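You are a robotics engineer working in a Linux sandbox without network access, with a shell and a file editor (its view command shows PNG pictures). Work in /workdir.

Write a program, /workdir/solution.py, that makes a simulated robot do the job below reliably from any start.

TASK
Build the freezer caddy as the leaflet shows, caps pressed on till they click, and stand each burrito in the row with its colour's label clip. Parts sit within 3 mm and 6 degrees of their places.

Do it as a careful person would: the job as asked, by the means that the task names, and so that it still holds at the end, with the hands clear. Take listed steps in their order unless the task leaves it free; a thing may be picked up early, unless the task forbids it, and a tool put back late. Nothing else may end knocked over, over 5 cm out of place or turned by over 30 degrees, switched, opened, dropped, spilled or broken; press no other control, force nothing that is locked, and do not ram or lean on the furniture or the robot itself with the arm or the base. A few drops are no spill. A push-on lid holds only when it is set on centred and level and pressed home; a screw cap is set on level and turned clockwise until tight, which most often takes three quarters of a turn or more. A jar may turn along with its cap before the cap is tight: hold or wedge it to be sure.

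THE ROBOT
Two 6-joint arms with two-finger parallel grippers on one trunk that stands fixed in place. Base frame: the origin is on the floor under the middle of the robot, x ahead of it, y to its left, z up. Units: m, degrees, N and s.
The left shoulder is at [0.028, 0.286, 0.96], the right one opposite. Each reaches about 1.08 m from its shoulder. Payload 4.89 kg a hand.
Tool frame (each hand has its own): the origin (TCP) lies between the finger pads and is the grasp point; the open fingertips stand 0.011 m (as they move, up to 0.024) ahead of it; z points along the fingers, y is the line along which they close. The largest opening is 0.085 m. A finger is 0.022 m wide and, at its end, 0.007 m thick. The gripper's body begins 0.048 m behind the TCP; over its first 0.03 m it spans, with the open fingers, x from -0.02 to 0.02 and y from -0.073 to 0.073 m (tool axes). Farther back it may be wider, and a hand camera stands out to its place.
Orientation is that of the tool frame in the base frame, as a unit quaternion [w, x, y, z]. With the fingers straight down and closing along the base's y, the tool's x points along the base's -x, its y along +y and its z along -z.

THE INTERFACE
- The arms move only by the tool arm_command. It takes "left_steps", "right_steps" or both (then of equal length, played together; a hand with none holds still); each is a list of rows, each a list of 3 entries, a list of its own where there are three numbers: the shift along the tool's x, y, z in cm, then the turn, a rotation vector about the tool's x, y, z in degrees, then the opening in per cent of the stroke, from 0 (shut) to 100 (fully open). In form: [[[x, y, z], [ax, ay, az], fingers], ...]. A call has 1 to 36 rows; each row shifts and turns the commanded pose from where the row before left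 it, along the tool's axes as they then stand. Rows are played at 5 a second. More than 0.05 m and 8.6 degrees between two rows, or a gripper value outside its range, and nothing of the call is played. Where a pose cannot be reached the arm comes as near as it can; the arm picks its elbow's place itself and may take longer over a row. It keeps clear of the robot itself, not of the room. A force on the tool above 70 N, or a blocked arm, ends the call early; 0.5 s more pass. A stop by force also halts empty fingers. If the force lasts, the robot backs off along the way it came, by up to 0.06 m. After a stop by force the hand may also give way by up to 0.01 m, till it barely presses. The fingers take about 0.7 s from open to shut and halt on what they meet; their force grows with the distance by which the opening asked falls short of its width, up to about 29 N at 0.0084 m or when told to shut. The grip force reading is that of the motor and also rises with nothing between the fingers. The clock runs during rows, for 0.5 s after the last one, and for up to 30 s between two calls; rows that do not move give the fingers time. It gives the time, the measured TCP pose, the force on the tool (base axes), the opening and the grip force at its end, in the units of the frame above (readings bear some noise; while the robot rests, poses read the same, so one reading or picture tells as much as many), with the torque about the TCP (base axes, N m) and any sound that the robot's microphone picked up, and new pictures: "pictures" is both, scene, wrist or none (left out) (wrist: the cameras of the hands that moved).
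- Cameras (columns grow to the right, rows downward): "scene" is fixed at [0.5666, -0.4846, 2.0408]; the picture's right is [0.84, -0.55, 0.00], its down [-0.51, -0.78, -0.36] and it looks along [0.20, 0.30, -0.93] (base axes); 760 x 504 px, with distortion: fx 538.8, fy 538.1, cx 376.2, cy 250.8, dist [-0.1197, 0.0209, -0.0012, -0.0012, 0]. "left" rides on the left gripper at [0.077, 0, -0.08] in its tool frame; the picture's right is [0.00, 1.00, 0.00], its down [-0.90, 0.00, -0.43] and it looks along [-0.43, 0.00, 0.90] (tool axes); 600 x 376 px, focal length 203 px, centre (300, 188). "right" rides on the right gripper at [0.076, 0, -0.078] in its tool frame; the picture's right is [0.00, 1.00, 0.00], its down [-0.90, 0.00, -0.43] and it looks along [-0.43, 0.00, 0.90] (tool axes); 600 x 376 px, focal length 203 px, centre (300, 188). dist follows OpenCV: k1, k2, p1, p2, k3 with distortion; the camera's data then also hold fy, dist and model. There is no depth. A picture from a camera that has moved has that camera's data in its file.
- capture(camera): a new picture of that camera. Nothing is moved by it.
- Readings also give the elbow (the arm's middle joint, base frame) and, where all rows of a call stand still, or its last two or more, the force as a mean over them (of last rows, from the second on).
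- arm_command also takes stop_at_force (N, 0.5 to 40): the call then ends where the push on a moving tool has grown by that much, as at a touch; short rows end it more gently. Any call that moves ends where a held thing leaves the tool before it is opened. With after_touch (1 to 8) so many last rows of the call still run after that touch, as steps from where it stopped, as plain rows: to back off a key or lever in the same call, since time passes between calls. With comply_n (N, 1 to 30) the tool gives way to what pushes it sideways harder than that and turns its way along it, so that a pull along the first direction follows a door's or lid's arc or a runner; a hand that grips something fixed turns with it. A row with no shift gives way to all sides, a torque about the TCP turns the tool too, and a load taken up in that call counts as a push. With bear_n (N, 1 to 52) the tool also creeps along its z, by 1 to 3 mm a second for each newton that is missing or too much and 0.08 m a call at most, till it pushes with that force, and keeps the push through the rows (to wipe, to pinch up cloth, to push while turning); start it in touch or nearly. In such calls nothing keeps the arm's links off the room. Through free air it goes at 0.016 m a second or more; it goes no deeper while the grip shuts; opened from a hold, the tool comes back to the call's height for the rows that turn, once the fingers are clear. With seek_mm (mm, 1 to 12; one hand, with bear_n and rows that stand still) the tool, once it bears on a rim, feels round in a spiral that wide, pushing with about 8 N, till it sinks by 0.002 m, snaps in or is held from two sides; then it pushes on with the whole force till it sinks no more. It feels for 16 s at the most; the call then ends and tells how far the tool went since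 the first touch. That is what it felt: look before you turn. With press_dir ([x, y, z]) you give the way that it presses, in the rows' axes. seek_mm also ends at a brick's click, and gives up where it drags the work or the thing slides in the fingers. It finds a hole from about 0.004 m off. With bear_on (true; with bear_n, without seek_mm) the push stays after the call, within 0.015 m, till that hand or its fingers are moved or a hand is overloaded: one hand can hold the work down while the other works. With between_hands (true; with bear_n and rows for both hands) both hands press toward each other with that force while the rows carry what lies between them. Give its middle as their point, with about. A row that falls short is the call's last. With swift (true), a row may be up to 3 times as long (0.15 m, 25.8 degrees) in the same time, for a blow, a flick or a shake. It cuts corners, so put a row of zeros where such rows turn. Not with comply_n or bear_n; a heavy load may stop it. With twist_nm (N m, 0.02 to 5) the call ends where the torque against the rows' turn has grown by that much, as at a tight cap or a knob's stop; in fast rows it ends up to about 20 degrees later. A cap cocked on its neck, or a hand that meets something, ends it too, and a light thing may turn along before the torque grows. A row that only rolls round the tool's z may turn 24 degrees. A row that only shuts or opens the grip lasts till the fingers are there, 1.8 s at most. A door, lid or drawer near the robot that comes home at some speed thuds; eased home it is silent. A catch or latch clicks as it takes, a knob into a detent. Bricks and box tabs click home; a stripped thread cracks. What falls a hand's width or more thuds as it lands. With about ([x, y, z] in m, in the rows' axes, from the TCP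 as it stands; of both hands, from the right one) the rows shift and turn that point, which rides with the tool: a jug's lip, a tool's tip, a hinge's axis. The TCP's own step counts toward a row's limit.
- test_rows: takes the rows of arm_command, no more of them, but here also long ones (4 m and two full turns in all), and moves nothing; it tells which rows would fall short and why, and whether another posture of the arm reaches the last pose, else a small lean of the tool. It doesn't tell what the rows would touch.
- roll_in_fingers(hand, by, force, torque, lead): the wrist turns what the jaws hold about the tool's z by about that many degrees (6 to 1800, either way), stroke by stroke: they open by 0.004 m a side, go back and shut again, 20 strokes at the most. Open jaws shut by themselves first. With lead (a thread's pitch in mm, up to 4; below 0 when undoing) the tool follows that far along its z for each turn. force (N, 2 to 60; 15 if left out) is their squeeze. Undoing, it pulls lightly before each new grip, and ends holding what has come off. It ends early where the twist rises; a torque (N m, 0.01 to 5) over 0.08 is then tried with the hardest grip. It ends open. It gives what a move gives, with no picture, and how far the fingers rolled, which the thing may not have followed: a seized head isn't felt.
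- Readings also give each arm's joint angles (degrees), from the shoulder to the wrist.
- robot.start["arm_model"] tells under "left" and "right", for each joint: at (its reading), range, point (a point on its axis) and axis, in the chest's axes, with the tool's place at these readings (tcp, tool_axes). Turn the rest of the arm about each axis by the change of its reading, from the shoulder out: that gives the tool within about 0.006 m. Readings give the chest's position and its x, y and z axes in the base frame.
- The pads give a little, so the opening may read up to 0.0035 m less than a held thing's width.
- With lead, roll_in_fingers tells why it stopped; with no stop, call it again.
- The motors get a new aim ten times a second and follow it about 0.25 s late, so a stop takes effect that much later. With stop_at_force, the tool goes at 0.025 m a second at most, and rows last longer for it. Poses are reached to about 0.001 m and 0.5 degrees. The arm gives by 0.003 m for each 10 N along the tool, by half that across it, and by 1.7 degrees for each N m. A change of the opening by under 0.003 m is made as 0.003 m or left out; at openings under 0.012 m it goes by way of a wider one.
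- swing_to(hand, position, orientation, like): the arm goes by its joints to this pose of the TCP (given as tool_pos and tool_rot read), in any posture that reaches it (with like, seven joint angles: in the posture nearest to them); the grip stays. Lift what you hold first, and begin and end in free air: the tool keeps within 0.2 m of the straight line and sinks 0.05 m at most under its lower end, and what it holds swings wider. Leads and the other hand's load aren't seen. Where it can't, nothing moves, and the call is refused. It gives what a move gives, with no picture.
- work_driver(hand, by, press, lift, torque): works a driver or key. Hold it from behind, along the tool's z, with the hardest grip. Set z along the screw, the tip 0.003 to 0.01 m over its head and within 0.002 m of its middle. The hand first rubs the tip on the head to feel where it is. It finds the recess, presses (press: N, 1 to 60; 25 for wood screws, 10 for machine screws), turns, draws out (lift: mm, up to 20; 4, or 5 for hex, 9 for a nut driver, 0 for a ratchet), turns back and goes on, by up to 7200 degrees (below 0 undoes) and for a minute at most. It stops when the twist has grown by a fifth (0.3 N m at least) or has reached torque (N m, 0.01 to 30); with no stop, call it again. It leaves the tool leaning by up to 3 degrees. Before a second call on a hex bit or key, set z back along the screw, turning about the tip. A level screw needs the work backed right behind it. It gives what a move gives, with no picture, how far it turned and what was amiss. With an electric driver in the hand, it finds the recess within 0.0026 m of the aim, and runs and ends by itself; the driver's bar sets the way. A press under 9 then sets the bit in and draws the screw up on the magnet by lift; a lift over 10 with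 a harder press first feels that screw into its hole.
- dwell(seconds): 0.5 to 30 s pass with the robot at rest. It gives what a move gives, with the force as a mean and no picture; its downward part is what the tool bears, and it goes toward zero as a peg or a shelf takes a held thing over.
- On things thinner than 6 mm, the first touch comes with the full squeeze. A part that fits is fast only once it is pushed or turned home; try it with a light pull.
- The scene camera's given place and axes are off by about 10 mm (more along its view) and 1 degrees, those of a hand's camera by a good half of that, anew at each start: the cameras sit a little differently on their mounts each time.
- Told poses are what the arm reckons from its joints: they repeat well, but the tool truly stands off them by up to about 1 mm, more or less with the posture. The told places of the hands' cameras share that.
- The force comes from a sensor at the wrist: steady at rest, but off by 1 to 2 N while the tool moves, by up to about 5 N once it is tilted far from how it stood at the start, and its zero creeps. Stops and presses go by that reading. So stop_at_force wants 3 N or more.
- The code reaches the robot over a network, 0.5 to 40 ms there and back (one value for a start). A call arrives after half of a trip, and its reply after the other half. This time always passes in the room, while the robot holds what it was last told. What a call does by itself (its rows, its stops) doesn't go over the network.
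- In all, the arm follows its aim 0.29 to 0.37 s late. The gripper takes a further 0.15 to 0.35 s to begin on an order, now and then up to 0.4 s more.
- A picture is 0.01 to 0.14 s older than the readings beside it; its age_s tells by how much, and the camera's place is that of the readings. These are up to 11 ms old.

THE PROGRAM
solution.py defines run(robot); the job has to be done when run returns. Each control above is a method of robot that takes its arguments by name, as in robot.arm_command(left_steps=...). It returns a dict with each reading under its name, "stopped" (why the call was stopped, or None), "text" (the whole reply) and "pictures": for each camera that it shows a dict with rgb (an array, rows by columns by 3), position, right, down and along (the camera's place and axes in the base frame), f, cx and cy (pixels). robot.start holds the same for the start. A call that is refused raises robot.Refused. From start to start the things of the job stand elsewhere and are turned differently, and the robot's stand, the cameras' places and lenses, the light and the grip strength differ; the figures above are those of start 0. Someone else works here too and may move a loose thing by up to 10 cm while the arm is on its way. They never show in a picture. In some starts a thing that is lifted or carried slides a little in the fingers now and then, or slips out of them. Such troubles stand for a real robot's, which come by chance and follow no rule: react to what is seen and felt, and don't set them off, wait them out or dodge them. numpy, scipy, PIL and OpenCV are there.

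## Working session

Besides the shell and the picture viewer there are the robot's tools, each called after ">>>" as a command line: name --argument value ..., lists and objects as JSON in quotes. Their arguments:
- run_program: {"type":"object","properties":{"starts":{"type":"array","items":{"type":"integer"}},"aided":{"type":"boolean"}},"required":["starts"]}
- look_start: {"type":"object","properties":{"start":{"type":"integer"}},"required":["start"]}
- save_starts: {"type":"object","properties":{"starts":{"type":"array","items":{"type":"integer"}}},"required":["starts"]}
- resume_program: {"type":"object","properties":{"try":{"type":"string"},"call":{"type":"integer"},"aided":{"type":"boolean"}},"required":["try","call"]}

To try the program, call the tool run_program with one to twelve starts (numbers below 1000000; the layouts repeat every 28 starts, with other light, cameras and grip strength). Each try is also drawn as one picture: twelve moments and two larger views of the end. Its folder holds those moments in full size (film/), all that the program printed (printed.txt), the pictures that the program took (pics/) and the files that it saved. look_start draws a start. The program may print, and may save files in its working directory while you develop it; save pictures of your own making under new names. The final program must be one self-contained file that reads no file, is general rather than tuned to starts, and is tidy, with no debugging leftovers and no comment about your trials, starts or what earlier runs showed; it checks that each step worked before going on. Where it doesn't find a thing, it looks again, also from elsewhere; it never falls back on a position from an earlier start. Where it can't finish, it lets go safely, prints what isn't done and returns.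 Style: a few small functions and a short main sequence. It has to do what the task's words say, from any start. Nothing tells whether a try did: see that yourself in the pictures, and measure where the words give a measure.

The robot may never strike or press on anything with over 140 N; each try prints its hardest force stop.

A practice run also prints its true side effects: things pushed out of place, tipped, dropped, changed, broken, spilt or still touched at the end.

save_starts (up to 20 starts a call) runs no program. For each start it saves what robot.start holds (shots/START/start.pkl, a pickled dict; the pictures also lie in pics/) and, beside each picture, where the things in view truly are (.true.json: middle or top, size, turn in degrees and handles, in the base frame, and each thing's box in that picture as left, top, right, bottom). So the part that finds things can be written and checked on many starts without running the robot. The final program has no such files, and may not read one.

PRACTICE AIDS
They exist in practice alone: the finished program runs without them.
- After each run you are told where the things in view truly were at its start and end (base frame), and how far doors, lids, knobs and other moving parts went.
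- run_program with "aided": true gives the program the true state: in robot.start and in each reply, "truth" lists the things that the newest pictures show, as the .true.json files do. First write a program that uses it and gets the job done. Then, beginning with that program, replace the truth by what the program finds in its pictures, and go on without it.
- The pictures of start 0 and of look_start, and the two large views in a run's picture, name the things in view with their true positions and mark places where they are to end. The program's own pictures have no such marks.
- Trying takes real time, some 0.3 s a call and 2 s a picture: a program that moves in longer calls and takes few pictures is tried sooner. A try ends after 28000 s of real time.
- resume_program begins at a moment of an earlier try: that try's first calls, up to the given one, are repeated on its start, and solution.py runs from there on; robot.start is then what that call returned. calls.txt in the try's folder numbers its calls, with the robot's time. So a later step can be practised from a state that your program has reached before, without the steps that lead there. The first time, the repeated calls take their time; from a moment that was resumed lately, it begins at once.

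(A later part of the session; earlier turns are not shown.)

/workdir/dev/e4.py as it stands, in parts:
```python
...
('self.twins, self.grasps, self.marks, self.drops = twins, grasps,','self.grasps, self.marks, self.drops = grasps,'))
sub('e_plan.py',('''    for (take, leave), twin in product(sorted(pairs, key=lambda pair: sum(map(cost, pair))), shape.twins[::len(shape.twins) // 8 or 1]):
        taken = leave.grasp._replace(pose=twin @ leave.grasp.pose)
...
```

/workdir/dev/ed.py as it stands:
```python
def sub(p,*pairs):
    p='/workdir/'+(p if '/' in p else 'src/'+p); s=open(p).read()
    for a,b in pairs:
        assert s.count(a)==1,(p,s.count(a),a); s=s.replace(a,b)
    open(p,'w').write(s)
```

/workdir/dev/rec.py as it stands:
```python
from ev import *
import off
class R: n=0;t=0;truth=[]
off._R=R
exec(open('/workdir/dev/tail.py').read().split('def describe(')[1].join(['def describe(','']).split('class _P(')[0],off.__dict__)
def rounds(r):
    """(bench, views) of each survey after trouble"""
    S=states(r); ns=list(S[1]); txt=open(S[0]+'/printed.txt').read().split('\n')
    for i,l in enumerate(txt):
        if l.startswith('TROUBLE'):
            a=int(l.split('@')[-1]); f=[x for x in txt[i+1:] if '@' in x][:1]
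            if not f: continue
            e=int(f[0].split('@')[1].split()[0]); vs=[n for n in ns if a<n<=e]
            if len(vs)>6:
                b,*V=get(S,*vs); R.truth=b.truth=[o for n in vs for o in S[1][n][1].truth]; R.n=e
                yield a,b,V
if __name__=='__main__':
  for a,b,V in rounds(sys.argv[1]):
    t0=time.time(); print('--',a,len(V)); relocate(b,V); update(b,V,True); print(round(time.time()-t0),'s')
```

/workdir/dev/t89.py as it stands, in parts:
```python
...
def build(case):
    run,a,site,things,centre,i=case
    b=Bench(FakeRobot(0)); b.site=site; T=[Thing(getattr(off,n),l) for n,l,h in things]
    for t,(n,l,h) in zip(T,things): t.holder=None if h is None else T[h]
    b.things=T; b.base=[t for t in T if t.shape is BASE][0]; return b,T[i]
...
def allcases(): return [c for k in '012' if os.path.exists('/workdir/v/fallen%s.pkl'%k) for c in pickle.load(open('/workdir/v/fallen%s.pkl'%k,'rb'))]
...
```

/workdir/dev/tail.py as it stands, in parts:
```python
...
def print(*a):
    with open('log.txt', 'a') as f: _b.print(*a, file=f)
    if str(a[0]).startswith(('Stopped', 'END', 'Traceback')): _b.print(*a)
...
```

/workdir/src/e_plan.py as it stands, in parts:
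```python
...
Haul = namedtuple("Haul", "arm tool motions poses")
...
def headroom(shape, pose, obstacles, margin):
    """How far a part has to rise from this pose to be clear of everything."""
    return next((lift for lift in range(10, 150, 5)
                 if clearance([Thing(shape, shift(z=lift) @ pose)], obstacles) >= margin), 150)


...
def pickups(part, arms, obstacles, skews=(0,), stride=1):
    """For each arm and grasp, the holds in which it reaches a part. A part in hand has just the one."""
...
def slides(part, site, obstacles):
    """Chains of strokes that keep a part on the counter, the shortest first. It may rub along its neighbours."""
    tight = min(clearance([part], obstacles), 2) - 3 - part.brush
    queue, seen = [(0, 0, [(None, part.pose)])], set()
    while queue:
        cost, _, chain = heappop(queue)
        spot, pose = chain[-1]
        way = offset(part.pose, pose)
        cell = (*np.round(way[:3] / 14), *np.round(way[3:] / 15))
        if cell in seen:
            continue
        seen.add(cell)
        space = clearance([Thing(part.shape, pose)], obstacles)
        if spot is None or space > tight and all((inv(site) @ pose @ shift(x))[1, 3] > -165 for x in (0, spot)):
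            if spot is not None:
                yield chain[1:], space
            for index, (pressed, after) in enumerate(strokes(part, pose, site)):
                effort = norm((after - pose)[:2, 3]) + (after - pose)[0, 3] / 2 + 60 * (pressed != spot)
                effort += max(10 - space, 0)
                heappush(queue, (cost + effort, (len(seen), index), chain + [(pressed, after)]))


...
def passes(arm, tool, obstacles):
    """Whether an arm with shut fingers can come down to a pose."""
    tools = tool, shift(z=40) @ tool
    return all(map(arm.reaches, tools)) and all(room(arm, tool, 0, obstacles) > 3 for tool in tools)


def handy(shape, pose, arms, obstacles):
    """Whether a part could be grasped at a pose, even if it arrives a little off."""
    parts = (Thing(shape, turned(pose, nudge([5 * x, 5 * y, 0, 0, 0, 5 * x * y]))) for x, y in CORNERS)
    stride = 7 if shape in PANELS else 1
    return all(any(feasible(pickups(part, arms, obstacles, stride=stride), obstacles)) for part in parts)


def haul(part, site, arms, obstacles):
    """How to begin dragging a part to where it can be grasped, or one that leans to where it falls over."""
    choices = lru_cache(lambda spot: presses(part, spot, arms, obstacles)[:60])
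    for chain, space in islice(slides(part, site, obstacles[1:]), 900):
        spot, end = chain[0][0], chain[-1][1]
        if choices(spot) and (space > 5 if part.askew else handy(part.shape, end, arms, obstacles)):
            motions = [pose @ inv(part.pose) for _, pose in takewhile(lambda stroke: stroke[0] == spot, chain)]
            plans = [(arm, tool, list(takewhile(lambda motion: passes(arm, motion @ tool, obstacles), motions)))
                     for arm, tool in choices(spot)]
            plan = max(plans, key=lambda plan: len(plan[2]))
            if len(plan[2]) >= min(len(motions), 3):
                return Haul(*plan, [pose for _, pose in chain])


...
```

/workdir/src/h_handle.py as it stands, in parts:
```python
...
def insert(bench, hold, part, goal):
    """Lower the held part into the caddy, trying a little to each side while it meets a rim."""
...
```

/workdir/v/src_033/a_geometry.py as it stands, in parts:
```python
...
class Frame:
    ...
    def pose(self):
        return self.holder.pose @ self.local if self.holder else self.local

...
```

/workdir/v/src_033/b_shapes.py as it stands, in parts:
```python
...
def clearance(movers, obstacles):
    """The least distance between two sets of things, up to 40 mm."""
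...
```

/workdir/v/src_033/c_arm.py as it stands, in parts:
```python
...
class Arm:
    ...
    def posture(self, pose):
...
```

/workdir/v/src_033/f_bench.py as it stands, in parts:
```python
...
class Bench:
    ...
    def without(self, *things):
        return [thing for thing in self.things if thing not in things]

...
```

```bash
cd /workdir; cat src/d_vision.py; cat dev/t89.py; cat build.py
```

```text
# ---------------------------------------------------------------- seeing

CELL, GRID, GRID_CORNER = 3, (440, 190), shift(-660, -225)  # the cells in which the counter is searched


def every(*tests):
    return np.clip(np.min(tests, axis=0), 0, 1)


def excess(image):
    """How much brighter each pixel is than its surroundings."""
    return image - np.maximum(cv2.medianBlur(np.clip(image * 100, 0, 255).astype("u1"), 121) / np.float32(100), 0.85)


def band(light, r, b):
    """The likeness to the paper band round a burrito."""
    return every((-b - 0.06) / 0.07, (0.14 - abs(r)) / 0.06, (light - 0.55) / 0.2)


# Colours are told by a pixel's lightness and by how much more red and blue than green it holds.
LIKENESS = {
    "grey": lambda light, r, b: every((b - r) / 0.14, (0.42 - b + r) / 0.1, (1 - light) / 0.15),
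    "black": lambda light, r, b: every((0.75 - light) / 0.3, (0.25 - abs(b)) / 0.1, (0.25 - abs(r)) / 0.1),
    "dull": lambda light, r, b: every((0.95 - light) / 0.3, (0.25 - abs(b)) / 0.1, (0.25 - abs(r)) / 0.1),
    "blue": lambda light, r, b: every((b - r - 0.2) / 0.2, b / 0.1),
    "white": lambda light, r, b: every(excess(light + b - r) / 0.3, (0.35 - abs(b - r)) / 0.1, (b + 0.15) / 0.1),
    "paper": lambda light, r, b: every((light - 0.3) / 0.3),
    "pale": lambda light, r, b: every((light - 0.35) / 0.2, (0.35 - abs(b - r)) / 0.1, b / 0.1 + 2, r / 0.1 + 1.5),
    "wood": lambda light, r, b: every((-b - 0.08) / 0.12, r / 0.1, (0.55 - r) / 0.1),
    "red": lambda light, r, b: every((r - 0.1) / 0.15, (b + r / 4 + 0.15) / 0.1) + band(light, r, b),
    "green": lambda light, r, b: every((-r - 0.08) / 0.12, (-b - 0.03) / 0.1) + band(light, r, b),
}
ALIKE = {"black": "grey"}
AT_EDGES = {"white": "pale", "black": "dull"}  # allows for shade and gloss
CONTRAST = {
    "grey": lambda light, r, b: -2 * light,
    "black": lambda light, r, b: -light,
    "blue": lambda light, r, b: 2 * (b - r),
    "white": lambda light, r, b: 2 * (light + np.minimum(b - r, 0.75 - 2 * (b - r))),
    "paper": lambda light, r, b: -8 * r,
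    "wood": lambda light, r, b: 2 * (r - b),
    "red": lambda light, r, b: 2 * np.minimum(r, 0.5),
    "green": lambda light, r, b: 2 * np.minimum(-r / np.minimum(0.3 + light, 1), 0.4),
    "green checks": lambda light, r, b: 0.6 * np.tanh(np.minimum(-b, 0.45 - 2 * r) / 0.2),
}


def sample(image, pixels):
    pixels = pixels.astype("f4")
    return cv2.remap(image, pixels[..., 0], pixels[..., 1], cv2.INTER_LINEAR, borderMode=cv2.BORDER_REPLICATE)


class View(Frame):
    """A picture from a hand camera; its pose is that of the tool."""

    def __init__(self, arm, picture, robot_parts):
        super().__init__(arm.pose)
        self.mount = arm.mount
        self.focal, self.centre = picture["f"], np.array([picture["cx"], picture["cy"]]) - 0.5
        self.robot_parts = robot_parts + [Thing(fingers(round(arm.gap)), STILL, self)]
        rgb = picture["rgb"].astype("f4")
        self.size = np.array(rgb.shape[1::-1])
        if arm.cast is None:
            arm.cast = np.median(rgb[60:200, 150:450], axis=(0, 1))
        light = rgb @ np.float32([0.299, 0.587, 0.114])
        self.light = light / np.percentile(light[:200], 70)
        red, green, blue = cv2.split(cv2.GaussianBlur(rgb, (0, 0), 0.7) / arm.cast)
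        level = (red + green + blue) / 3 + 0.03
        self.redness, self.blueness = (red - green) / level, (blue - green) / level
        self.sharpness = level / cv2.GaussianBlur(level, (0, 0), 2.5)

    @lru_cache(40)
    def likeness(self, colour):
        """From 0 to 1 for each pixel; the counter's own colour is the neutral one."""
        return np.minimum(LIKENESS[colour](self.light, self.redness, self.blueness), 1)

    @lru_cache(40)
    def channel(self, colour):
        """A picture in which things of this colour stand out brightly."""
        return CONTRAST[colour](self.light, self.redness * self.sharpness, self.blueness * self.sharpness)

    @property
    def camera(self):
        return self.pose @ self.mount.local

    def project(self, pose, points):
        seen = placed(inv(self.camera) @ pose, points)
        return seen[..., :2] / np.maximum(seen[..., 2:], 5) * self.focal + self.centre

    def cover(self, things):
        """The pixels that these things cover."""
        mask = np.zeros(self.light.shape, "u1")
        for thing in things:
            for piece in thing.shape.pieces:
                if placed(inv(self.camera) @ thing.pose, piece)[:, 2].min() > 0:
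                    cv2.fillConvexPoly(mask, cv2.convexHull(self.project(thing.pose, piece).round().astype("i4")), 1)
        return mask

    def unexplained(self, colour, known):
        """The pixels at which no known thing could show this colour."""
        same = [thing for thing in known if thing.shape.colour in (colour, "paper", ALIKE.get(colour))]
        return 1 - cv2.dilate(self.cover(same + self.robot_parts), np.ones((7, 7)))

    def depths(self, thing, pixels):
        """How far along the view each piece of a thing lies at these pixels."""
        camera = inv(thing.pose) @ self.camera
        rays = np.c_[(pixels - self.centre) / self.focal, np.ones(len(pixels))]
        return thing.shape.entry(camera[:3, 3], rays @ camera[:3, :3].T)

    def outline(self, thing, others):
        """Points of a thing that show on its outline, and the outline's normals in the picture."""
        points, normals, owners = [np.zeros((0, 3))], [np.zeros((0, 2))], [np.zeros(0, int)]
        to_camera = inv(self.camera) @ thing.pose
        for index, piece in enumerate(thing.shape.exact):
            if placed(to_camera, piece)[:, 2].min() < 15:
                continue
            pixels = self.project(thing.pose, piece)
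            hull = cv2.convexHull(pixels.astype("f4"), returnPoints=False)[:, 0]
            hull = np.r_[hull, hull[0]]
            sides = np.diff(pixels[hull], axis=0)
            run = np.r_[0, np.cumsum(norm(sides, axis=1))]
            place = np.interp(np.arange(1, run[-1], max(2.5, run[-1] / 160)), run, np.arange(len(run)))
            side, share = place.astype(int), place[:, None] % 1
            points.append(piece[hull[side]] * (1 - share) + piece[hull[side + 1]] * share)
            normals.append(sides[side, ::-1] * [1, -1] / np.diff(run)[side, None])
            owners.append(np.full(len(side), index))
        points, normals, owners = np.vstack(points), np.vstack(normals), np.concatenate(owners)
        pixels, depth = self.project(thing.pose, points), placed(to_camera, points)[:, 2]
        own = self.depths(thing, pixels + 2 * normals)
        own[np.arange(len(own)), owners] = np.inf
        shown = np.isinf(own.min(1)) & (abs(pixels - self.size / 2) < self.size / 2 - 6).all(1)
        for other in others + self.robot_parts:
            if other is not thing and shown.any():
                behind = np.inf if other.shape.colour == thing.shape.colour else depth[shown] - 1
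                inner, outer = (self.depths(other, (pixels + out * normals)[shown]).min(1) for out in (-2, 2.5))
                shown[shown] = (inner >= depth[shown] - 1) & (outer >= behind)
        return points[shown], normals[shown]

    def edges(self, thing, others, reach):
        """Outline points and normals, where the picture shows their edge, and whether it does."""
        points, normals = self.outline(thing, others)
        pixels = self.project(thing.pose, points)
        if not len(points):
            return points, normals, pixels, np.zeros(0, bool)
        grain = np.clip(0.8 * self.focal / placed(inv(self.camera) @ thing.pose, points)[:, 2:], 1, 2.5)
        normals, along = normals * grain, np.arange(-reach - 1, reach + 1.1, 0.25)
        lines = pixels[:, None] + along[:, None] * normals[:, None]
        colour = thing.shape.colour
        image = self.channel("green checks" if thing.shape is GREEN_BURRITO else colour)
        profile = sum(sample(image, lines + (aside * normals[:, ::-1] * [1, -1])[:, None]) for aside in (-1, 0, 1)) / 3
        fall = profile[:, :-6] - profile[:, 6:]
        if colour == "white":
            fall = np.maximum(fall, -fall / 2)
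        best = fall[:, 1:-1].argmax(1) + 1
        before, peak, after = (fall[np.arange(len(best)), best + i] for i in (-1, 0, 1))
        place = along[best + 3] + np.clip((after - before) / np.maximum(2 * peak - before - after, 1e-6) / 8, -.2, .2)
        seen = pixels + place[:, None] * normals
        like = sample(self.likeness(AT_EDGES.get(colour, colour)), (seen - 1.5 * normals)[None])[0]
        return points, normals / grain ** 2, seen, (peak > 0.12) & (peak >= np.maximum(before, after)) & (like > 0.25)


def trust(normals, seen):
    """The weights of edge points. Those on one line err together, so a long edge counts little more than a short."""
    normals = normals / norm(normals, axis=1, keepdims=True)
    in_line = (normals @ normals.T > 0.95) & (abs(normals @ seen.T - (normals * seen).sum(1)[:, None]) < 3)
    return 1 / (0.25 + 0.12 * in_line.sum(1))


def fit(sights, others, loose, reaches=(5, 3, 2, 1.5)):
    """Adjust the loose frames until the things' outlines lie on the pictures' edges.

    loose maps each frame to how far its six numbers may be off.
    Returns for each frame the share of the outline that matches, of it and of what it carries."""
    start = [frame.local for frame in loose]
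    spread = np.concatenate(list(loose.values()))
    steps = np.diag(spread)[spread > 0]
    state = np.zeros(len(steps))

    def misses(state):
        for frame, local, amounts in zip(loose, start, (state @ steps).reshape(-1, 6)):
            frame.local = turned(local, nudge(amounts))
        return np.concatenate([((view.project(thing.pose, points) - seen) * normals).sum(1)
                               for view, thing, points, normals, seen, _ in edges])

    sights = list(sights)
    for reach in reaches:
        edges = [(view, thing, *view.edges(thing, others, reach)) for view, thing in sights]
        found = np.concatenate([edge[-1] for edge in edges])
        weights = np.concatenate([trust(normals, view.project(thing.pose, points))
                                  for view, thing, points, normals, *_ in edges])
        miss = misses(state)
        slopes = np.column_stack([misses(state + 0.01 * axis) - miss for axis in np.eye(len(state))]) / 0.01
        change = np.zeros(len(state))
        for _ in range(8):
            weighted = slopes.T * weights * found / (1 + ((miss + slopes @ change) * 3 / reach) ** 2)
            change = -np.linalg.solve(weighted @ slopes + np.eye(len(state)), weighted @ miss + state)
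        state += change
        miss = misses(state)
    good = weights * found * (abs(miss) < 1.2)
    owners = np.array([thing if thing in loose else thing.holder for _, thing, points, *_ in edges for _ in points])
    return {frame: good[owners == frame].sum() / max(weights[owners == frame].sum(), 12) for frame in loose}


def occupancy(views, colour, known, corner, levels):
    """How well the views agree that each cell of a grid has this colour, where no known thing explains it."""
    votes = np.zeros((levels, *GRID[::-1], 2), "f4")
    for view in views:
        like = view.likeness(colour)
        weight = np.maximum(like, 1 - view.cover(known)) * view.unexplained(colour, known)
        ballot = cv2.merge([like * weight, weight])
        lens = np.array([[view.focal, 0, view.centre[0]], [0, view.focal, view.centre[1]], [0, 0, 1]])
        to_picture = lens @ (inv(view.camera) @ corner)[:3] * [CELL, CELL, CELL, 1]
        for level, layer in enumerate(votes):
            plane = np.c_[to_picture[:, :2], to_picture[:, 2:] @ [level, 1]]
            layer += cv2.warpPerspective(ballot, plane, GRID, flags=cv2.INTER_LINEAR | cv2.WARP_INVERSE_MAP)
    return (votes[..., 0] / (votes[..., 1] + 0.2)) ** 2


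def probes(shape, rest, lowest=-np.inf, highest=np.inf):
    """Points in and beside a shape, with weights that count for and against it."""
    corners = placed(rest, shape.corners)
    low, high = corners.min(0) - 10, corners.max(0) + 10
    low[2], high[2] = max(low[2], lowest), min(high[2], highest)
    points = np.random.default_rng(0).uniform(low, high, (9000, 3))
    distance = shape.distance(placed(inv(rest), points))
    inside, around = points[distance < 0][:200], points[(distance > 4) & (distance < 10)][:200]
    return np.r_[inside, around], np.r_[np.full(len(inside), 1 / len(inside)), np.full(len(around), -0.6 / len(around))]


def guesses(views, shape, known, site):
    """For each way in which a shape can rest, where on the counter it fits the colours best."""
    corner = site @ GRID_CORNER
    volume = occupancy(views, shape.colour, known, corner, 23)
    for rest in shape.rests[:2]:
        points, weights = probes(shape, rest, 0, 66)
        inside = points[weights > 0]
        layer = volume[(inside[:12, 2] / CELL).astype(int)].mean(0)
        blur = inside[:, :2].std(0).min() / CELL + 0.3
        promise = cv2.GaussianBlur(layer, (0, 0), blur) - cv2.GaussianBlur(layer, (0, 0), 3 * blur)
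        rows, columns = np.unravel_index(np.argsort(-promise, axis=None)[:1200], promise.shape)
        found = []
        for yaw in np.arange(-90, 90, 250 / shape.radius):
            x, y, z = (placed(turn(z=yaw), points) / CELL).round().astype(int).T
            cells = (z * GRID[1] + y + rows[:, None]) * GRID[0] + x + columns[:, None]
            scores = volume.take(cells, mode="clip") @ weights
            found.append((scores.max(), columns[scores.argmax()], rows[scores.argmax()], yaw))
        _, column, row, yaw = max(found)
        yield corner @ shift(column * CELL, row * CELL) @ turn(z=yaw) @ rest


def evidence(view, colour, known):
    """For each pixel, how much it speaks for a further thing of this colour, and the depth of what is known there."""
    like = view.likeness(colour)
    unlike = (1 - like) * (1 - 0.75 * view.likeness(AT_EDGES.get(colour, colour)))
    worth = np.pad((like * view.unexplained(colour, known) - unlike)[1:-1, 1:-1], 1)
    pixels = np.dstack(np.meshgrid(*(np.arange(1.5, size, 4) for size in view.size)))
    depth = np.hstack([view.depths(thing, pixels.reshape(-1, 2)) for thing in known + view.robot_parts]).min(1)
    return cv2.merge([worth, cv2.resize(np.minimum(depth, 2000).reshape(len(pixels), -1).astype("f4"), view.size)])


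def coverage(views, shape, known):
    """A function that tells for many poses near a spot how much of its colour a shape would account for."""
    points, weights = probes(shape, STILL)
    points, faces = points[weights > 0][:100], 1 / np.ptp(shape.corners, axis=0)

    def covered(view, picture, poses, spot):
        seen = inv(view.camera) @ poses
        inner = points @ seen[:, :3, :3].transpose(0, 2, 1) + seen[:, None, :3, 3]
        worth, depth = cv2.split(sample(picture, view.project(STILL, placed(view.camera, inner))))
        rays = (seen[:, None, :3, 3] @ seen[:, :3, :3])[:, 0]
        area = abs(rays) @ faces / np.maximum(norm(rays, axis=1), 100) ** 3 * norm(spot - view.camera[:3, 3]) ** 2
        return area * (worth * (inner[..., 2] < depth + 6)).mean(1)

    pictures = {view: evidence(view, shape.colour, known) for view in views}
    return lambda poses, spot: sum(covered(view, picture, poses, spot) for view, picture in pictures.items())


def climb(score, spot, spread, random):
    """The best pose near a spot that ever finer random trials arrive at."""
    best = np.r_[spot, 0, 0, 0]
    for size in [1.5, *np.geomspace(0.6, 0.03, 14)]:
        tries = best + random.normal(size=(400 if size > 1 else 100, 6)) * size * np.repeat([spread, 1], 3)
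        poses = np.tile(STILL, (len(tries), 1, 1))
        poses[:, :3, :3], poses[:, :3, 3] = Rotation.from_rotvec(tries[:, 3:]).as_matrix(), tries[:, :3]
        best = tries[score(poses, spot).argmax()]
    return shift(*best[:3]) @ turn(*np.degrees(best[3:]))


def tumbles(views, shape, known, site):
    """Poses of any kind in which a shape fits the colours well, round each place where its colour gathers."""
    corner, random = site @ GRID_CORNER, np.random.default_rng(len(views))
    promise = gaussian_filter(occupancy(views, shape.colour, known, corner, 55).T, min(shape.radius / 12, 4))
    peaks = np.argwhere((promise == maximum_filter(promise, 13)) & (promise > promise.max() / 4))
    score = coverage(views, shape, known)
    for cell in sorted(peaks, key=lambda cell: -promise[tuple(cell)])[:4]:
        spot = placed(corner, cell * CELL)
        poses = np.array([climb(score, spot, shape.radius / 5 + 3, random) for _ in range(7)])
        yield from poses[np.argsort(-score(poses, spot))[:5]]
# offline chains from recorded fallen panels
from rec import *
import off
class Done(Exception): pass
def build(case):
    run,a,site,things,centre,i=case
    b=Bench(FakeRobot(0)); b.site=site; T=[Thing(getattr(off,n),l) for n,l,h in things]
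    for t,(n,l,h) in zip(T,things): t.holder=None if h is None else T[h]
    b.things=T; b.base=[t for t in T if t.shape is BASE][0]; return b,T[i]
LOG=[]; rng=np.random.default_rng(0)
def d(b,P): P=inv(b.site)@P; return '(%.0f %.0f %.0f y%.0f)'%(*P[:3,3],np.degrees(np.arctan2(P[1,0],P[0,0])))
def put(b,h,p): p.local,p.holder=h.pose,None; LOG.append('move %s%s'%(p.shape.name,d(b,p.pose)))
def ins(*a): LOG.append('direct'); raise Done
def drg(b,p,plan):
    if plan:
        P=plan.motions[-1]@p.pose
        if p.askew and p.shape in PANELS and clearance([Thing(p.shape,P)],b.without(p)[1:])>1: P=shift(*P[:2,3],COUNTER)@turn(z=np.degrees(np.arctan2(P[1,0],P[0,0])))@p.shape.rests[1]
        Q=turned(P,shift(*rng.normal(size=2)*2)@turn(z=rng.normal()*3)); p.local=Q if clearance([Thing(p.shape,Q)],b.without(p)[1:])>0 else P
        LOG.append('drag %s %s%d/%d%s'%(p.shape.name,plan.arm.name[0],len(plan.motions),len(plan.poses),d(b,p.pose)))
    return bool(plan)
def cin(b,h,p): a=h.arm; a.pose=h.tool; p.local,p.holder,a.grasp=inv(h.grasp.pose),a,h.grasp; LOG.append('pass to '+a.name[0])
off.close_in=cin; Arm.grip=Arm.move=lambda *a,**k:None
off.take=lambda *a:None; off.put_down=put; off.insert=ins; off.drag=drg; off.print=lambda *a:None; off.truth_error=lambda *a:''
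def chain(b,p,n=16):
    LOG.clear()
    b.stand_by=lambda *a:None; b.travel=lambda a,g:setattr(a,'pose',g); sh=p.shape
    b.things=b.without(*[])
    loose=b.loose; b.loose=lambda s:[p] if s is sh else loose(s)
    try:
        for i in range(n): t0=time.time(); off.advance(b,sh,[g for s,g in STEPS if s is sh and not b.filled(g)][0]); LOG.append('[%.0fs b%d]'%(time.time()-t0,p.brush))
    except Done: return True
    except Trouble as t: LOG.append(str(t))
    return False
def allcases(): return [c for k in '012' if os.path.exists('/workdir/v/fallen%s.pkl'%k) for c in pickle.load(open('/workdir/v/fallen%s.pkl'%k,'rb'))]
if __name__=='__main__':
  C=allcases(); sel=eval(sys.argv[1])
  for i in sel:
    if i>=len(C): break
    b,p=build(C[i]); t0=time.time(); s=d(b,p.pose)+' tilt%.0f'%np.degrees(np.arcsin(min(1,abs(p.pose[2,1]))))
    ok=chain(b,p); print(i,C[i][0],C[i][1],p.shape.name,s,'OK' if ok else 'FAIL','%.0fs'%(time.time()-t0),*LOG,flush=True)
import glob,sys,pickle,base64
s=''.join(open(f).read() for f in sorted(glob.glob('/workdir/src/*.py')))
if 'final' in sys.argv: s=''.join(l for l in s.splitlines(True) if '#DBG' not in l)
else:
    cfg=eval('dict(%s)'%','.join(sys.argv[1:]))
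    if 'run' in cfg:
        sys.path.insert(0,'/workdir/dev'); import st
        f=open(st.rundir(cfg['run'])+'/state.pkl','rb')
        while True:
            a=f.tell(); n=st.U(f).load()[0]
            if n==cfg['n']: b=f.tell(); f.seek(a); cfg['state']=base64.b64encode(f.read(b-a)); break
    s+='\n_CFG = %r\n'%cfg+open('/workdir/dev/tail.py').read()
    if cfg.get('p'): s=s.replace('[0, 35, -30, 15, 50, -15, 0]','[0, 35, -30, 15]')
open('/workdir/solution.py','w').write(s); compile(s,'s','exec'); print(len(s.splitlines()),'lines')
```

```bash
cd /workdir; cat dev/ed.py; python - <<'E'
import sys; sys.path.insert(0,'dev')
from ed import sub
sub('e_plan.py',
("""    tight = min(clearance([part], obstacles), 2) - 3 - part.brush
""",""),
("space > tight and","space > -3.8 and"),
("""    for chain, space in islice(slides(part, site, obstacles[1:]), 900):
        spot, end = chain[0][0], chain[-1][1]
        if choices(spot) and (space > 5 if part.askew else handy(part.shape, end, arms, obstacles)):
            motions = [pose @ inv(part.pose) for _, pose in takewhile(lambda stroke: stroke[0] == spot, chain)]
            plans = [(arm, tool, list(takewhile(lambda motion: passes(arm, motion @ tool, obstacles), motions)))
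                     for arm, tool in choices(spot)]
            plan = max(plans, key=lambda plan: len(plan[2]))
            if len(plan[2]) >= min(len(motions), 3):
                return Haul(*plan, [pose for _, pose in chain])
""","""    chains = (chain for chain, space in islice(slides(part, site, obstacles[1:]), 900) if choices(chain[0][0])
              and (space > 5 if part.askew else handy(part.shape, chain[-1][1], arms, obstacles)))
    for chain in islice(chains, 12):
        spot = chain[0][0]
        motions = [pose @ inv(part.pose) for _, pose in takewhile(lambda stroke: stroke[0] == spot, chain)]
        plans = [(arm, tool, list(takewhile(lambda motion: passes(arm, motion @ tool, obstacles), motions)))
                 for arm, tool in choices(spot)]
        plan = max(plans, key=lambda plan: len(plan[2]))
        if len(plan[2]) >= min(len(motions), 3):
            return Haul(*plan, [pose for _, pose in chain])
"""))
E
cd v; export OMP_NUM_THREADS=1; (timeout 550 python ../dev/t89.py "[14,70,71]" > o1.txt 2>&1 &) ; timeout 550 python ../dev/t89.py "[66,67,69,72]" > o2.txt 2>&1; cat o1.txt o2.txt
```

```text
def sub(p,*pairs):
    p='/workdir/'+(p if '/' in p else 'src/'+p); s=open(p).read()
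    for a,b in pairs:
        assert s.count(a)==1,(p,s.count(a),a); s=s.replace(a,b)
    open(p,'w').write(s)
14 019_start11 655 short divider (30 -4 49 y66) tilt60 OK 10s [4s b2] [4s b4] pass to r [2s b4] direct
70 033_start12 456 short divider (151 -47 30 y0) tilt37 FAIL 15s [5s b2] [5s b4] the short divider is out of reach
71 033_start25 283 end panel (-124 -30 8 y87) tilt78 OK 21s move cap(-520 -120 8 y90) [12s b0] drag end panel l6/6(-124 -150 2 y89) [5s b0] pass to r [3s b0] direct
66 027_start3 232 end panel (46 -101 2 y0) tilt90 OK 81s move red clip(-520 -120 17 y120) [14s b0] move cap(-40 -120 8 y60) [25s b0] move cap(-120 -120 8 y105) [24s b0] drag end panel r2/2(51 -119 2 y30) [16s b0] pass to r [4s b0] direct
67 027_start3 541 short divider (139 -40 10 y-77) tilt76 OK 23s move short divider(-223 -72 38 y0) [7s b0] move red clip(-520 -120 17 y120) [6s b0] drag short divider r5/5(119 -140 2 y-77) [6s b0] pass to r [3s b0] direct
69 033_start1 771 long divider (143 14 2 y-86) tilt90 OK 24s move red clip(40 -120 17 y90) [10s b0] drag long divider r6/6(142 -103 2 y-88) [10s b0] pass to l [4s b0] direct
72 033_start16 980 long divider (142 22 2 y-95) tilt90 OK 54s move cap(-120 -120 8 y90) [20s b0] move green clip(-40 -120 17 y60) [13s b0] drag long divider r6/6(82 -98 2 y-95) [12s b0] pass to r [9s b0] pass to l [1s b0] direct
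```

```bash
cd /workdir/v; export OMP_NUM_THREADS=1; python ../dev/t90.py "70"; cat ../dev/t90.py; ls ../runs | tail -20
```

```text
# draw top views of fallen cases
from t89 import *
def top(b,extra=(),K=1.25,box=(-460,460,-220,220)):
    im=np.full((int((box[3]-box[2])*K),int((box[1]-box[0])*K),3),235,'u1'); col=dict(blue=(200,150,90),white=(255,255,255),wood=(90,150,200),grey=(120,120,120),red=(60,60,220),green=(60,170,60),black=(30,30,30),paper=(200,220,220))
    items=[(placed(inv(b.site)@t.pose,p),col.get(t.shape.colour,(200,0,200))) for t in [*b.things[1:],*extra] for p in t.shape.pieces]
    for P,c in sorted(items,key=lambda i:i[0][:,2].max()):
        h=cv2.convexHull((np.c_[P[:,0]-box[0],box[3]-P[:,1]]*K).astype('i4')); cv2.fillConvexPoly(im,h,c); cv2.polylines(im,[h],True,(0,0,0),1)
    return im
if __name__=='__main__':
    C=allcases(); ims=[]
    for i in eval(sys.argv[1]):
        b,p=build(C[i]); im=top(b,K=.85); cv2.putText(im,'%d %s %d %s'%(i,C[i][0],C[i][1],d(b,p.pose)),(5,15),0,.5,(0,0,0)); ims.append(im)
        fixed=b.without(*b.loose_parts()); T=pickups(p,b.arms,fixed,p.shape.skews)
        print(i,C[i][:2],(inv(b.site)@p.pose)[:3].round(2).tolist(),'clear',round(clearance([p],fixed),1),'lift',headroom(p.shape,p.pose,fixed,5),'reach',sum(bool(h) for _,h in T),'feasible',len(list(feasible(T,fixed))),'presses',len(presses(p,0,b.arms,fixed)))
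    ims+=[ims[0]*0]*(len(ims)%2); cv2.imwrite('/workdir/v/a.png',np.vstack([np.hstack(ims[i:i+2]) for i in range(0,len(ims),2)]))
027_start22
027_start26
027_start3
027_start9
028_start112
028_start113
028_start114
028_start115
028_start116
028_start120
029_start116
030_start113
031_start113
032_start112
033_start1
033_start12
033_start16
033_start20
033_start25
033_start6Traceback (most recent call last):
  File "/workdir/v/../dev/t90.py", line 11, in <module>
    for i in eval(sys.argv[1]):
             ~~~~^^^^^^^^^^^^^
TypeError: 'int' object is not iterable
```

View /workdir/v/a.png

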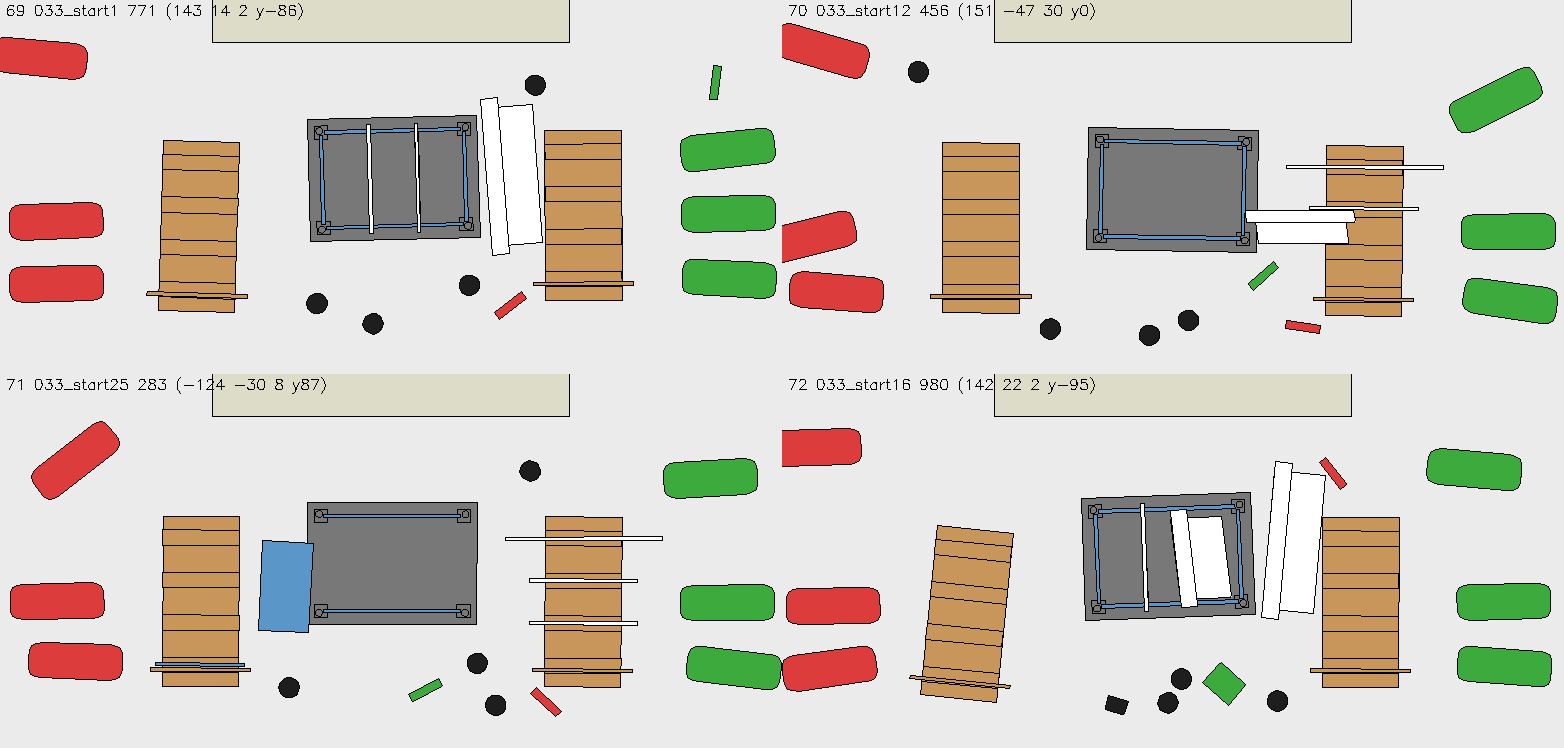

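```bash
cd /workdir/v; export OMP_NUM_THREADS=1; cat > ../dev/t97.py <<'E'
from t89 import *
C=allcases(); b,p=build(C[70]); fixed=b.without(p)
print((inv(b.site)@p.pose).round(2), (b.site).round(2), clearance([p],fixed), headroom(p.shape,p.pose,fixed,5))
for g,hs in pickups(p,b.arms,fixed):
    for h in hs:
        body=h.arm.body(h.arm.posture(h.tool),g.opening)
        r=[(round(clearance([x],[t]),1),x.shape.name,t.shape.name) for x in body for t in fixed]
        print(h.arm.name,round(h.cost),g.width,g.pose[:3,3].round(),g.pose[:3,2].round(2),min(r))
E
python ../dev/t97.py | sort -k2 -n | head -70
```

```text
 [ -0.95   0.31   0.   -59.28]
 [  0.     0.     0.     1.  ]] -0.44146037438360963 50
 [  0.     0.     0.     1.  ]] [[  0.31   0.95   0.   850.43]
 [  0.     0.     1.   910.  ]
 [  0.     0.8    0.6  -46.95]
 [  0.09  -0.6    0.8   29.74]
[[  1.     0.06  -0.08 151.16]
right 82 60 [-0. 11.  0.] [ 0. -1. -0.] (np.float64(-9.5), 'fingers', 'counter')
right 87 60 [-20.  11.   0.] [ 0. -1. -0.] (np.float64(-12.8), 'fingers', 'rack')
right 87 60 [20. 11.  0.] [ 0. -1. -0.] (np.float64(-11.4), 'fingers', 'counter')
right 88 60 [-0. 11.  0.] [ 0. -1. -0.] (np.float64(-8.3), 'fingers', 'counter')
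right 88 60 [-0. 17.  0.] [ 0. -1. -0.] (np.float64(-6.7), 'fingers', 'rack')
right 90 60 [-5. 12.  0.] [ 0.26 -0.97 -0.  ] (np.float64(-10.1), 'fingers', 'rack')
right 92 60 [ 5. 12.  0.] [-0.26 -0.97 -0.  ] (np.float64(-10.0), 'fingers', 'counter')
right 92 60 [-40.  11.   0.] [ 0. -1. -0.] (np.float64(-16.4), 'fingers', 'rack')
right 92 60 [40. 11.  0.] [ 0. -1. -0.] (np.float64(-13.3), 'fingers', 'counter')
left 93 60 [ 5. 12.  0.] [-0.26 -0.97 -0.  ] (np.float64(-10.0), 'fingers', 'counter')
right 93 60 [-20.  11.   0.] [ 0. -1. -0.] (np.float64(-13.0), 'fingers', 'rack')
right 93 60 [-20.  17.   0.] [ 0. -1. -0.] (np.float64(-11.9), 'fingers', 'rack')
right 93 60 [20. 11.  0.] [ 0. -1. -0.] (np.float64(-10.2), 'fingers', 'counter')
right 93 60 [20. 17.  0.] [ 0. -1. -0.] (np.float64(-8.0), 'fingers', 'counter')
right 94 60 [-0. 17.  0.] [ 0. -1. -0.] (np.float64(-7.1), 'fingers', 'rack')
left 95 4 [-54.   0.   7.] [ 0.87  0.   -0.5 ] (np.float64(-33.1), 'camera and plug', 'counter')
left 95 4 [-54.   0.  -8.] [ 0.87  0.   -0.5 ] (np.float64(-45.1), 'camera and plug', 'counter')
left 95 4 [-54.   0.  22.] [ 0.87  0.   -0.5 ] (np.float64(-27.8), 'wrist', 'rack')
right 95 60 [-25.  12.   0.] [ 0.26 -0.97 -0.  ] (np.float64(-16.2), 'fingers', 'rack')
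right 95 60 [15. 12.  0.] [ 0.26 -0.97 -0.  ] (np.float64(-10.0), 'fingers', 'counter')
right 96 60 [-5. 12.  0.] [ 0.26 -0.97 -0.  ] (np.float64(-11.8), 'fingers', 'rack')
right 96 60 [-5. 18.  0.] [ 0.26 -0.97 -0.  ] (np.float64(-9.3), 'fingers', 'rack')
left 97 60 [40. 11.  0.] [ 0. -1. -0.] (np.float64(-13.3), 'fingers', 'counter')
right 97 60 [-15.  12.   0.] [-0.26 -0.97 -0.  ] (np.float64(-8.2), 'fingers', 'rack')
right 97 60 [25. 12.  0.] [-0.26 -0.97 -0.  ] (np.float64(-11.9), 'fingers', 'counter')
left 98 60 [25. 12.  0.] [-0.26 -0.97 -0.  ] (np.float64(-11.9), 'fingers', 'counter')
right 98 60 [ 5. 12.  0.] [-0.26 -0.97 -0.  ] (np.float64(-8.7), 'fingers', 'counter')
right 98 60 [ 5. 18.  0.] [-0.26 -0.97 -0.  ] (np.float64(-6.6), 'fingers', 'counter')
right 98 60 [-40.  11.   0.] [ 0. -1. -0.] (np.float64(-14.9), 'fingers', 'rack')
right 98 60 [-40.  17.   0.] [ 0. -1. -0.] (np.float64(-12.1), 'fingers', 'rack')
right 98 60 [40. 11.  0.] [ 0. -1. -0.] (np.float64(-12.3), 'fingers', 'green clip')
right 98 60 [40. 17.  0.] [ 0. -1. -0.] (np.float64(-10.2), 'fingers', 'green clip')
left 99 60 [ 5. 12.  0.] [-0.26 -0.97 -0.  ] (np.float64(-8.7), 'fingers', 'counter')
left 99 60 [ 5. 18.  0.] [-0.26 -0.97 -0.  ] (np.float64(-6.6), 'fingers', 'counter')
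right 99 60 [-20.  17.   0.] [ 0. -1. -0.] (np.float64(-12.4), 'fingers', 'rack')
right 99 60 [20. 17.  0.] [ 0. -1. -0.] (np.float64(-6.8), 'fingers', 'counter')
right 100 60 [-10.  12.   0.] [ 0.5  -0.87 -0.  ] (np.float64(-15.7), 'fingers', 'rack')
right 100 60 [-45.  12.   0.] [ 0.26 -0.97 -0.  ] (np.float64(-16.0), 'fingers', 'rack')
right 100 60 [35. 12.  0.] [ 0.26 -0.97 -0.  ] (np.float64(-11.9), 'fingers', 'counter')
right 101 60 [-25.  12.   0.] [ 0.26 -0.97 -0.  ] (np.float64(-13.3), 'fingers', 'rack')
right 101 60 [-25.  18.   0.] [ 0.26 -0.97 -0.  ] (np.float64(-14.8), 'fingers', 'rack')
right 101 60 [15. 12.  0.] [ 0.26 -0.97 -0.  ] (np.float64(-8.8), 'fingers', 'counter')
right 101 60 [15. 18.  0.] [ 0.26 -0.97 -0.  ] (np.float64(-6.6), 'fingers', 'counter')
right 102 60 [-35.  12.   0.] [-0.26 -0.97 -0.  ] (np.float64(-14.3), 'fingers', 'rack')
right 102 60 [-5. 18.  0.] [ 0.26 -0.97 -0.  ] (np.float64(-9.4), 'fingers', 'rack')
right 102 60 [45. 12.  0.] [-0.26 -0.97 -0.  ] (np.float64(-13.8), 'fingers', 'counter')
left 103 60 [40. 11.  0.] [ 0. -1. -0.] (np.float64(-12.3), 'fingers', 'green clip')
left 103 60 [40. 17.  0.] [ 0. -1. -0.] (np.float64(-10.2), 'fingers', 'green clip')
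left 103 60 [45. 12.  0.] [-0.26 -0.97 -0.  ] (np.float64(-13.8), 'fingers', 'counter')
right 103 60 [-15.  12.   0.] [-0.26 -0.97 -0.  ] (np.float64(-7.5), 'fingers', 'rack')
right 103 60 [-15.  18.   0.] [-0.26 -0.97 -0.  ] (np.float64(-8.0), 'fingers', 'rack')
right 103 60 [10. 12.  0.] [-0.5  -0.87 -0.  ] (np.float64(-13.4), 'fingers', 'counter')
right 103 60 [25. 12.  0.] [-0.26 -0.97 -0.  ] (np.float64(-11.1), 'fingers', 'green clip')
right 103 60 [25. 18.  0.] [-0.26 -0.97 -0.  ] (np.float64(-10.4), 'fingers', 'green clip')
left 104 60 [-15.  12.   0.] [-0.26 -0.97 -0.  ] (np.float64(-8.2), 'fingers', 'rack')
left 104 60 [25. 12.  0.] [-0.26 -0.97 -0.  ] (np.float64(-11.1), 'fingers', 'green clip')
left 104 60 [25. 18.  0.] [-0.26 -0.97 -0.  ] (np.float64(-10.4), 'fingers', 'green clip')
right 104 60 [ 5. 18.  0.] [-0.26 -0.97 -0.  ] (np.float64(-5.3), 'fingers', 'counter')
right 104 60 [-40.  17.   0.] [ 0. -1. -0.] (np.float64(-15.2), 'fingers', 'rack')
right 104 60 [40. 17.  0.] [ 0. -1. -0.] (np.float64(-10.2), 'fingers', 'green clip')
left 105 60 [ 5. 18.  0.] [-0.26 -0.97 -0.  ] (np.float64(-5.3), 'fingers', 'counter')
left 105 60 [10. 12.  0.] [-0.5  -0.87 -0.  ] (np.float64(-13.4), 'fingers', 'counter')
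right 105 60 [-10.  18.   0.] [ 0.5  -0.87 -0.  ] (np.float64(-14.8), 'fingers', 'rack')
```

```bash
cd /workdir/v; export OMP_NUM_THREADS=1; (timeout 570 python ../dev/t89.py "range(0,73,2)" > o1.txt 2>&1 &) ; timeout 570 python ../dev/t89.py "range(1,73,2)" > o2.txt 2>&1; sleep 3; cat o1.txt o2.txt | sort -n | cut -c1-260
```

```text
0 018_start0 136 short divider (232 -63 38 y7) tilt0 OK 0s direct
1 018_start0 219 short divider (216 -14 38 y7) tilt0 OK 0s direct
2 018_start11 75 side panel (-59 -68 30 y1) tilt3 OK 0s direct
3 018_start11 161 end panel (-219 -117 38 y1) tilt0 OK 0s direct
4 018_start18 138 short divider (121 -125 8 y107) tilt84 OK 2s pass to l [2s b0] direct
5 018_start18 251 short divider (222 -32 38 y-1) tilt0 OK 0s direct
6 018_start19 52 side panel (-178 77 8 y-3) tilt85 OK 9s pass to r [7s b0] pass to l [1s b0] direct
7 018_start5 243 end panel (-144 -90 30 y178) tilt37 OK 0s direct
8 018_start5 330 end panel (-136 -39 9 y68) tilt82 OK 2s pass to r [2s b0] direct
9 018_start5 468 long divider (62 9 74 y157) tilt90 OK 3s pass to l [3s b0] direct
10 019_start0 159 short divider (233 -61 38 y7) tilt0 OK 0s direct
11 019_start11 75 side panel (-44 -31 42 y-180) tilt1 OK 0s direct
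12 019_start11 157 end panel (-215 -66 38 y0) tilt0 OK 0s direct
13 019_start11 332 short divider (13 1 52 y49) tilt51 OK 2s pass to r [2s b0] direct
14 019_start11 655 short divider (30 -4 49 y66) tilt60 OK 11s [5s b2] [5s b4] pass to r [2s b4] direct
15 019_start18 222 end panel (-226 -79 34 y176) tilt89 OK 2s pass to r [2s b0] direct
16 019_start18 407 short divider (123 6 51 y133) tilt32 OK 11s [4s b2] [4s b4] pass to l [2s b4] direct
17 019_start19 53 side panel (-153 -9 41 y-180) tilt1 OK 0s direct
18 019_start19 134 side panel (-183 -13 28 y1) tilt49 OK 1s direct
19 019_start19 314 end panel (-135 -75 2 y-94) tilt90 OK 31s move cap(-520 -120 8 y105) [17s b0] drag end panel l4/4(-155 -155 2 y-94) [10s b0] pass to l [3s b0] direct
20 019_start19 437 short divider (191 -55 35 y-175) tilt89 OK 2s pass to l [2s b0] direct
21 019_start5 54 side panel (-29 40 14 y-140) tilt90 OK 2s pass to l [2s b0] direct
22 019_start5 204 end panel (-135 -28 9 y-114) tilt81 OK 2s pass to r [2s b0] direct
23 019_start5 351 long divider (105 -11 57 y9) tilt52 OK 4s pass to l [4s b0] direct
24 020_start0 183 long divider (212 20 34 y32) tilt89 OK 2s pass to l [2s b0] direct
25 020_start18 74 side panel (-114 -20 25 y-174) tilt82 OK 3s pass to r [3s b0] direct
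26 020_start19 92 end panel (-225 -78 38 y0) tilt0 OK 0s direct
27 024_start59 51 side panel (-178 11 37 y-177) tilt26 OK 0s direct
28 024_start59 91 side panel (-177 7 34 y-178) tilt38 OK 3s pass to l [3s b0] direct
29 024_start71 142 short divider (228 -70 38 y1) tilt0 OK 0s direct
30 027_start14 53 side panel (-179 8 34 y-180) tilt38 OK 10s move side panel(-220 -22 38 y0) [10s b0] direct
31 027_start14 230 side panel (-50 -10 15 y-25) tilt90 OK 3s pass to r [3s b0] direct
32 027_start14 332 end panel (-146 2 26 y-152) tilt66 OK 3s pass to r [3s b0] direct
33 027_start14 405 end panel (-216 -73 34 y-171) tilt89 OK 2s pass to r [1s b0] direct
34 027_start19 51 side panel (-86 15 42 y1) tilt1 OK 0s direct
35 027_start19 133 side panel (-120 8 26 y-2) tilt82 OK 3s pass to r [3s b0] direct
36 027_start19 195 side panel (-131 9 27 y-2) tilt81 OK 3s pass to r [3s b0] direct
37 027_start19 294 end panel (-149 -82 32 y-146) tilt66 OK 3s pass to r [3s b0] direct
38 027_start19 407 end panel (-157 -11 25 y-37) tilt69 OK 2s pass to r [2s b0] direct
39 027_start19 507 short divider (115 25 48 y-168) tilt38 OK 2s pass to r [2s b0] direct
40 027_start19 632 short divider (142 -80 2 y85) tilt90 OK 3s pass to l [3s b0] direct
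41 027_start19 728 long divider (-122 -38 62 y-147) tilt50 OK 4s pass to l [4s b0] direct
42 027_start9 53 side panel (-40 33 13 y-152) tilt89 OK 1s pass to l [1s b0] direct
43 027_start9 156 side panel (-170 -7 40 y-0) tilt0 OK 0s direct
44 027_start9 244 end panel (-154 -11 23 y-164) tilt67 OK 1s pass to r [1s b0] direct
45 027_start9 346 end panel (-133 -63 2 y-88) tilt90 OK 3s pass to r [3s b0] direct
46 027_start9 598 short divider (139 -51 2 y77) tilt88 OK 23s move cap(-40 -120 8 y90) [10s b0] move green clip(-520 -80 5 y180) [5s b0] drag short divider r2/2(140 -91 2 y79) [5s b0] pass to l [3s b0] direct
47 027_start9 791 short divider (50 5 81 y66) tilt29 OK 0s direct
48 027_start9 873 long divider (-119 -42 67 y-2) tilt35 OK 1s direct
49 019_start7 228 long divider (129 -32 2 y88) tilt90 OK 17s drag long divider r1/1(109 -52 2 y88) [13s b0] pass to l [4s b0] direct
50 022_start36 70 side panel (-225 34 38 y0) tilt0 OK 0s direct
51 022_start36 153 end panel (-202 -116 38 y0) tilt0 OK 0s direct
52 027_start22 55 side panel (-97 27 42 y1) tilt7 OK 0s direct
53 027_start22 141 side panel (-43 -39 43 y-1) tilt11 OK 0s direct
54 027_start22 228 end panel (-145 -66 2 y95) tilt90 OK 46s move end panel(-225 32 38 y-0) [13s b0] move cap(-520 -120 8 y105) [18s b0] drag end panel l2/2(-125 -106 2 y95) [12s b0] pass to r [3s b0] direct
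55 027_start22 516 short divider (167 -54 29 y177) tilt54 OK 0s direct
56 027_start22 607 short divider (152 -0 35 y-161) tilt17 OK 9s move long divider(225 -71 38 y-0) [8s b0] direct
57 027_start26 51 side panel (-62 12 15 y-0) tilt89 OK 2s pass to l [2s b0] direct
58 027_start26 148 side panel (-127 -12 34 y173) tilt47 OK 0s direct
59 027_start26 234 end panel (-80 -130 2 y108) tilt90 OK 4s pass to l [4s b0] direct
60 027_start26 324 end panel (-141 -92 21 y145) tilt70 OK 3s pass to l [3s b0] direct
61 027_start26 435 short divider (-36 -175 2 y-13) tilt90 OK 5s pass to r [5s b0] direct
62 027_start26 522 short divider (-109 -128 2 y-12) tilt90 OK 4s pass to r [4s b0] direct
63 027_start26 640 long divider (128 -69 7 y74) tilt81 OK 3s pass to l [3s b0] direct
64 027_start3 53 side panel (-77 24 42 y-0) tilt1 OK 0s direct
65 027_start3 136 side panel (-94 1 16 y-176) tilt88 OK 4s pass to r [3s b0] direct
67 027_start3 541 short divider (139 -40 10 y-77) tilt76 OK 25s move short divider(-223 -72 38 y0) [8s b0] move red clip(-520 -120 17 y120) [7s b0] drag short divider r5/5(119 -140 2 y-77) [7s b0] pass to r [4s b0] direct
69 033_start1 771 long divider (143 14 2 y-86) tilt90 OK 25s move red clip(40 -120 17 y90) [11s b0] drag long divider r6/6(143 -109 2 y-86) [10s b0] pass to l [4s b0] direct
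71 033_start25 283 end panel (-124 -30 8 y87) tilt78 OK 21s move cap(-520 -120 8 y90) [13s b0] drag end panel l6/6(-125 -155 2 y83) [5s b0] pass to r [3s b0] direct
```

```bash
cd /workdir; pgrep -af t89; python build.py; cp -r src v/src_034; free -m
```

```text
28707 timeout 570 python ../dev/t89.py range(0,73,2)
1744 lines
               total        used        free      shared  buff/cache   available
Mem:            3984         451        3434          13         344        3532
Swap:              0           0           0
```

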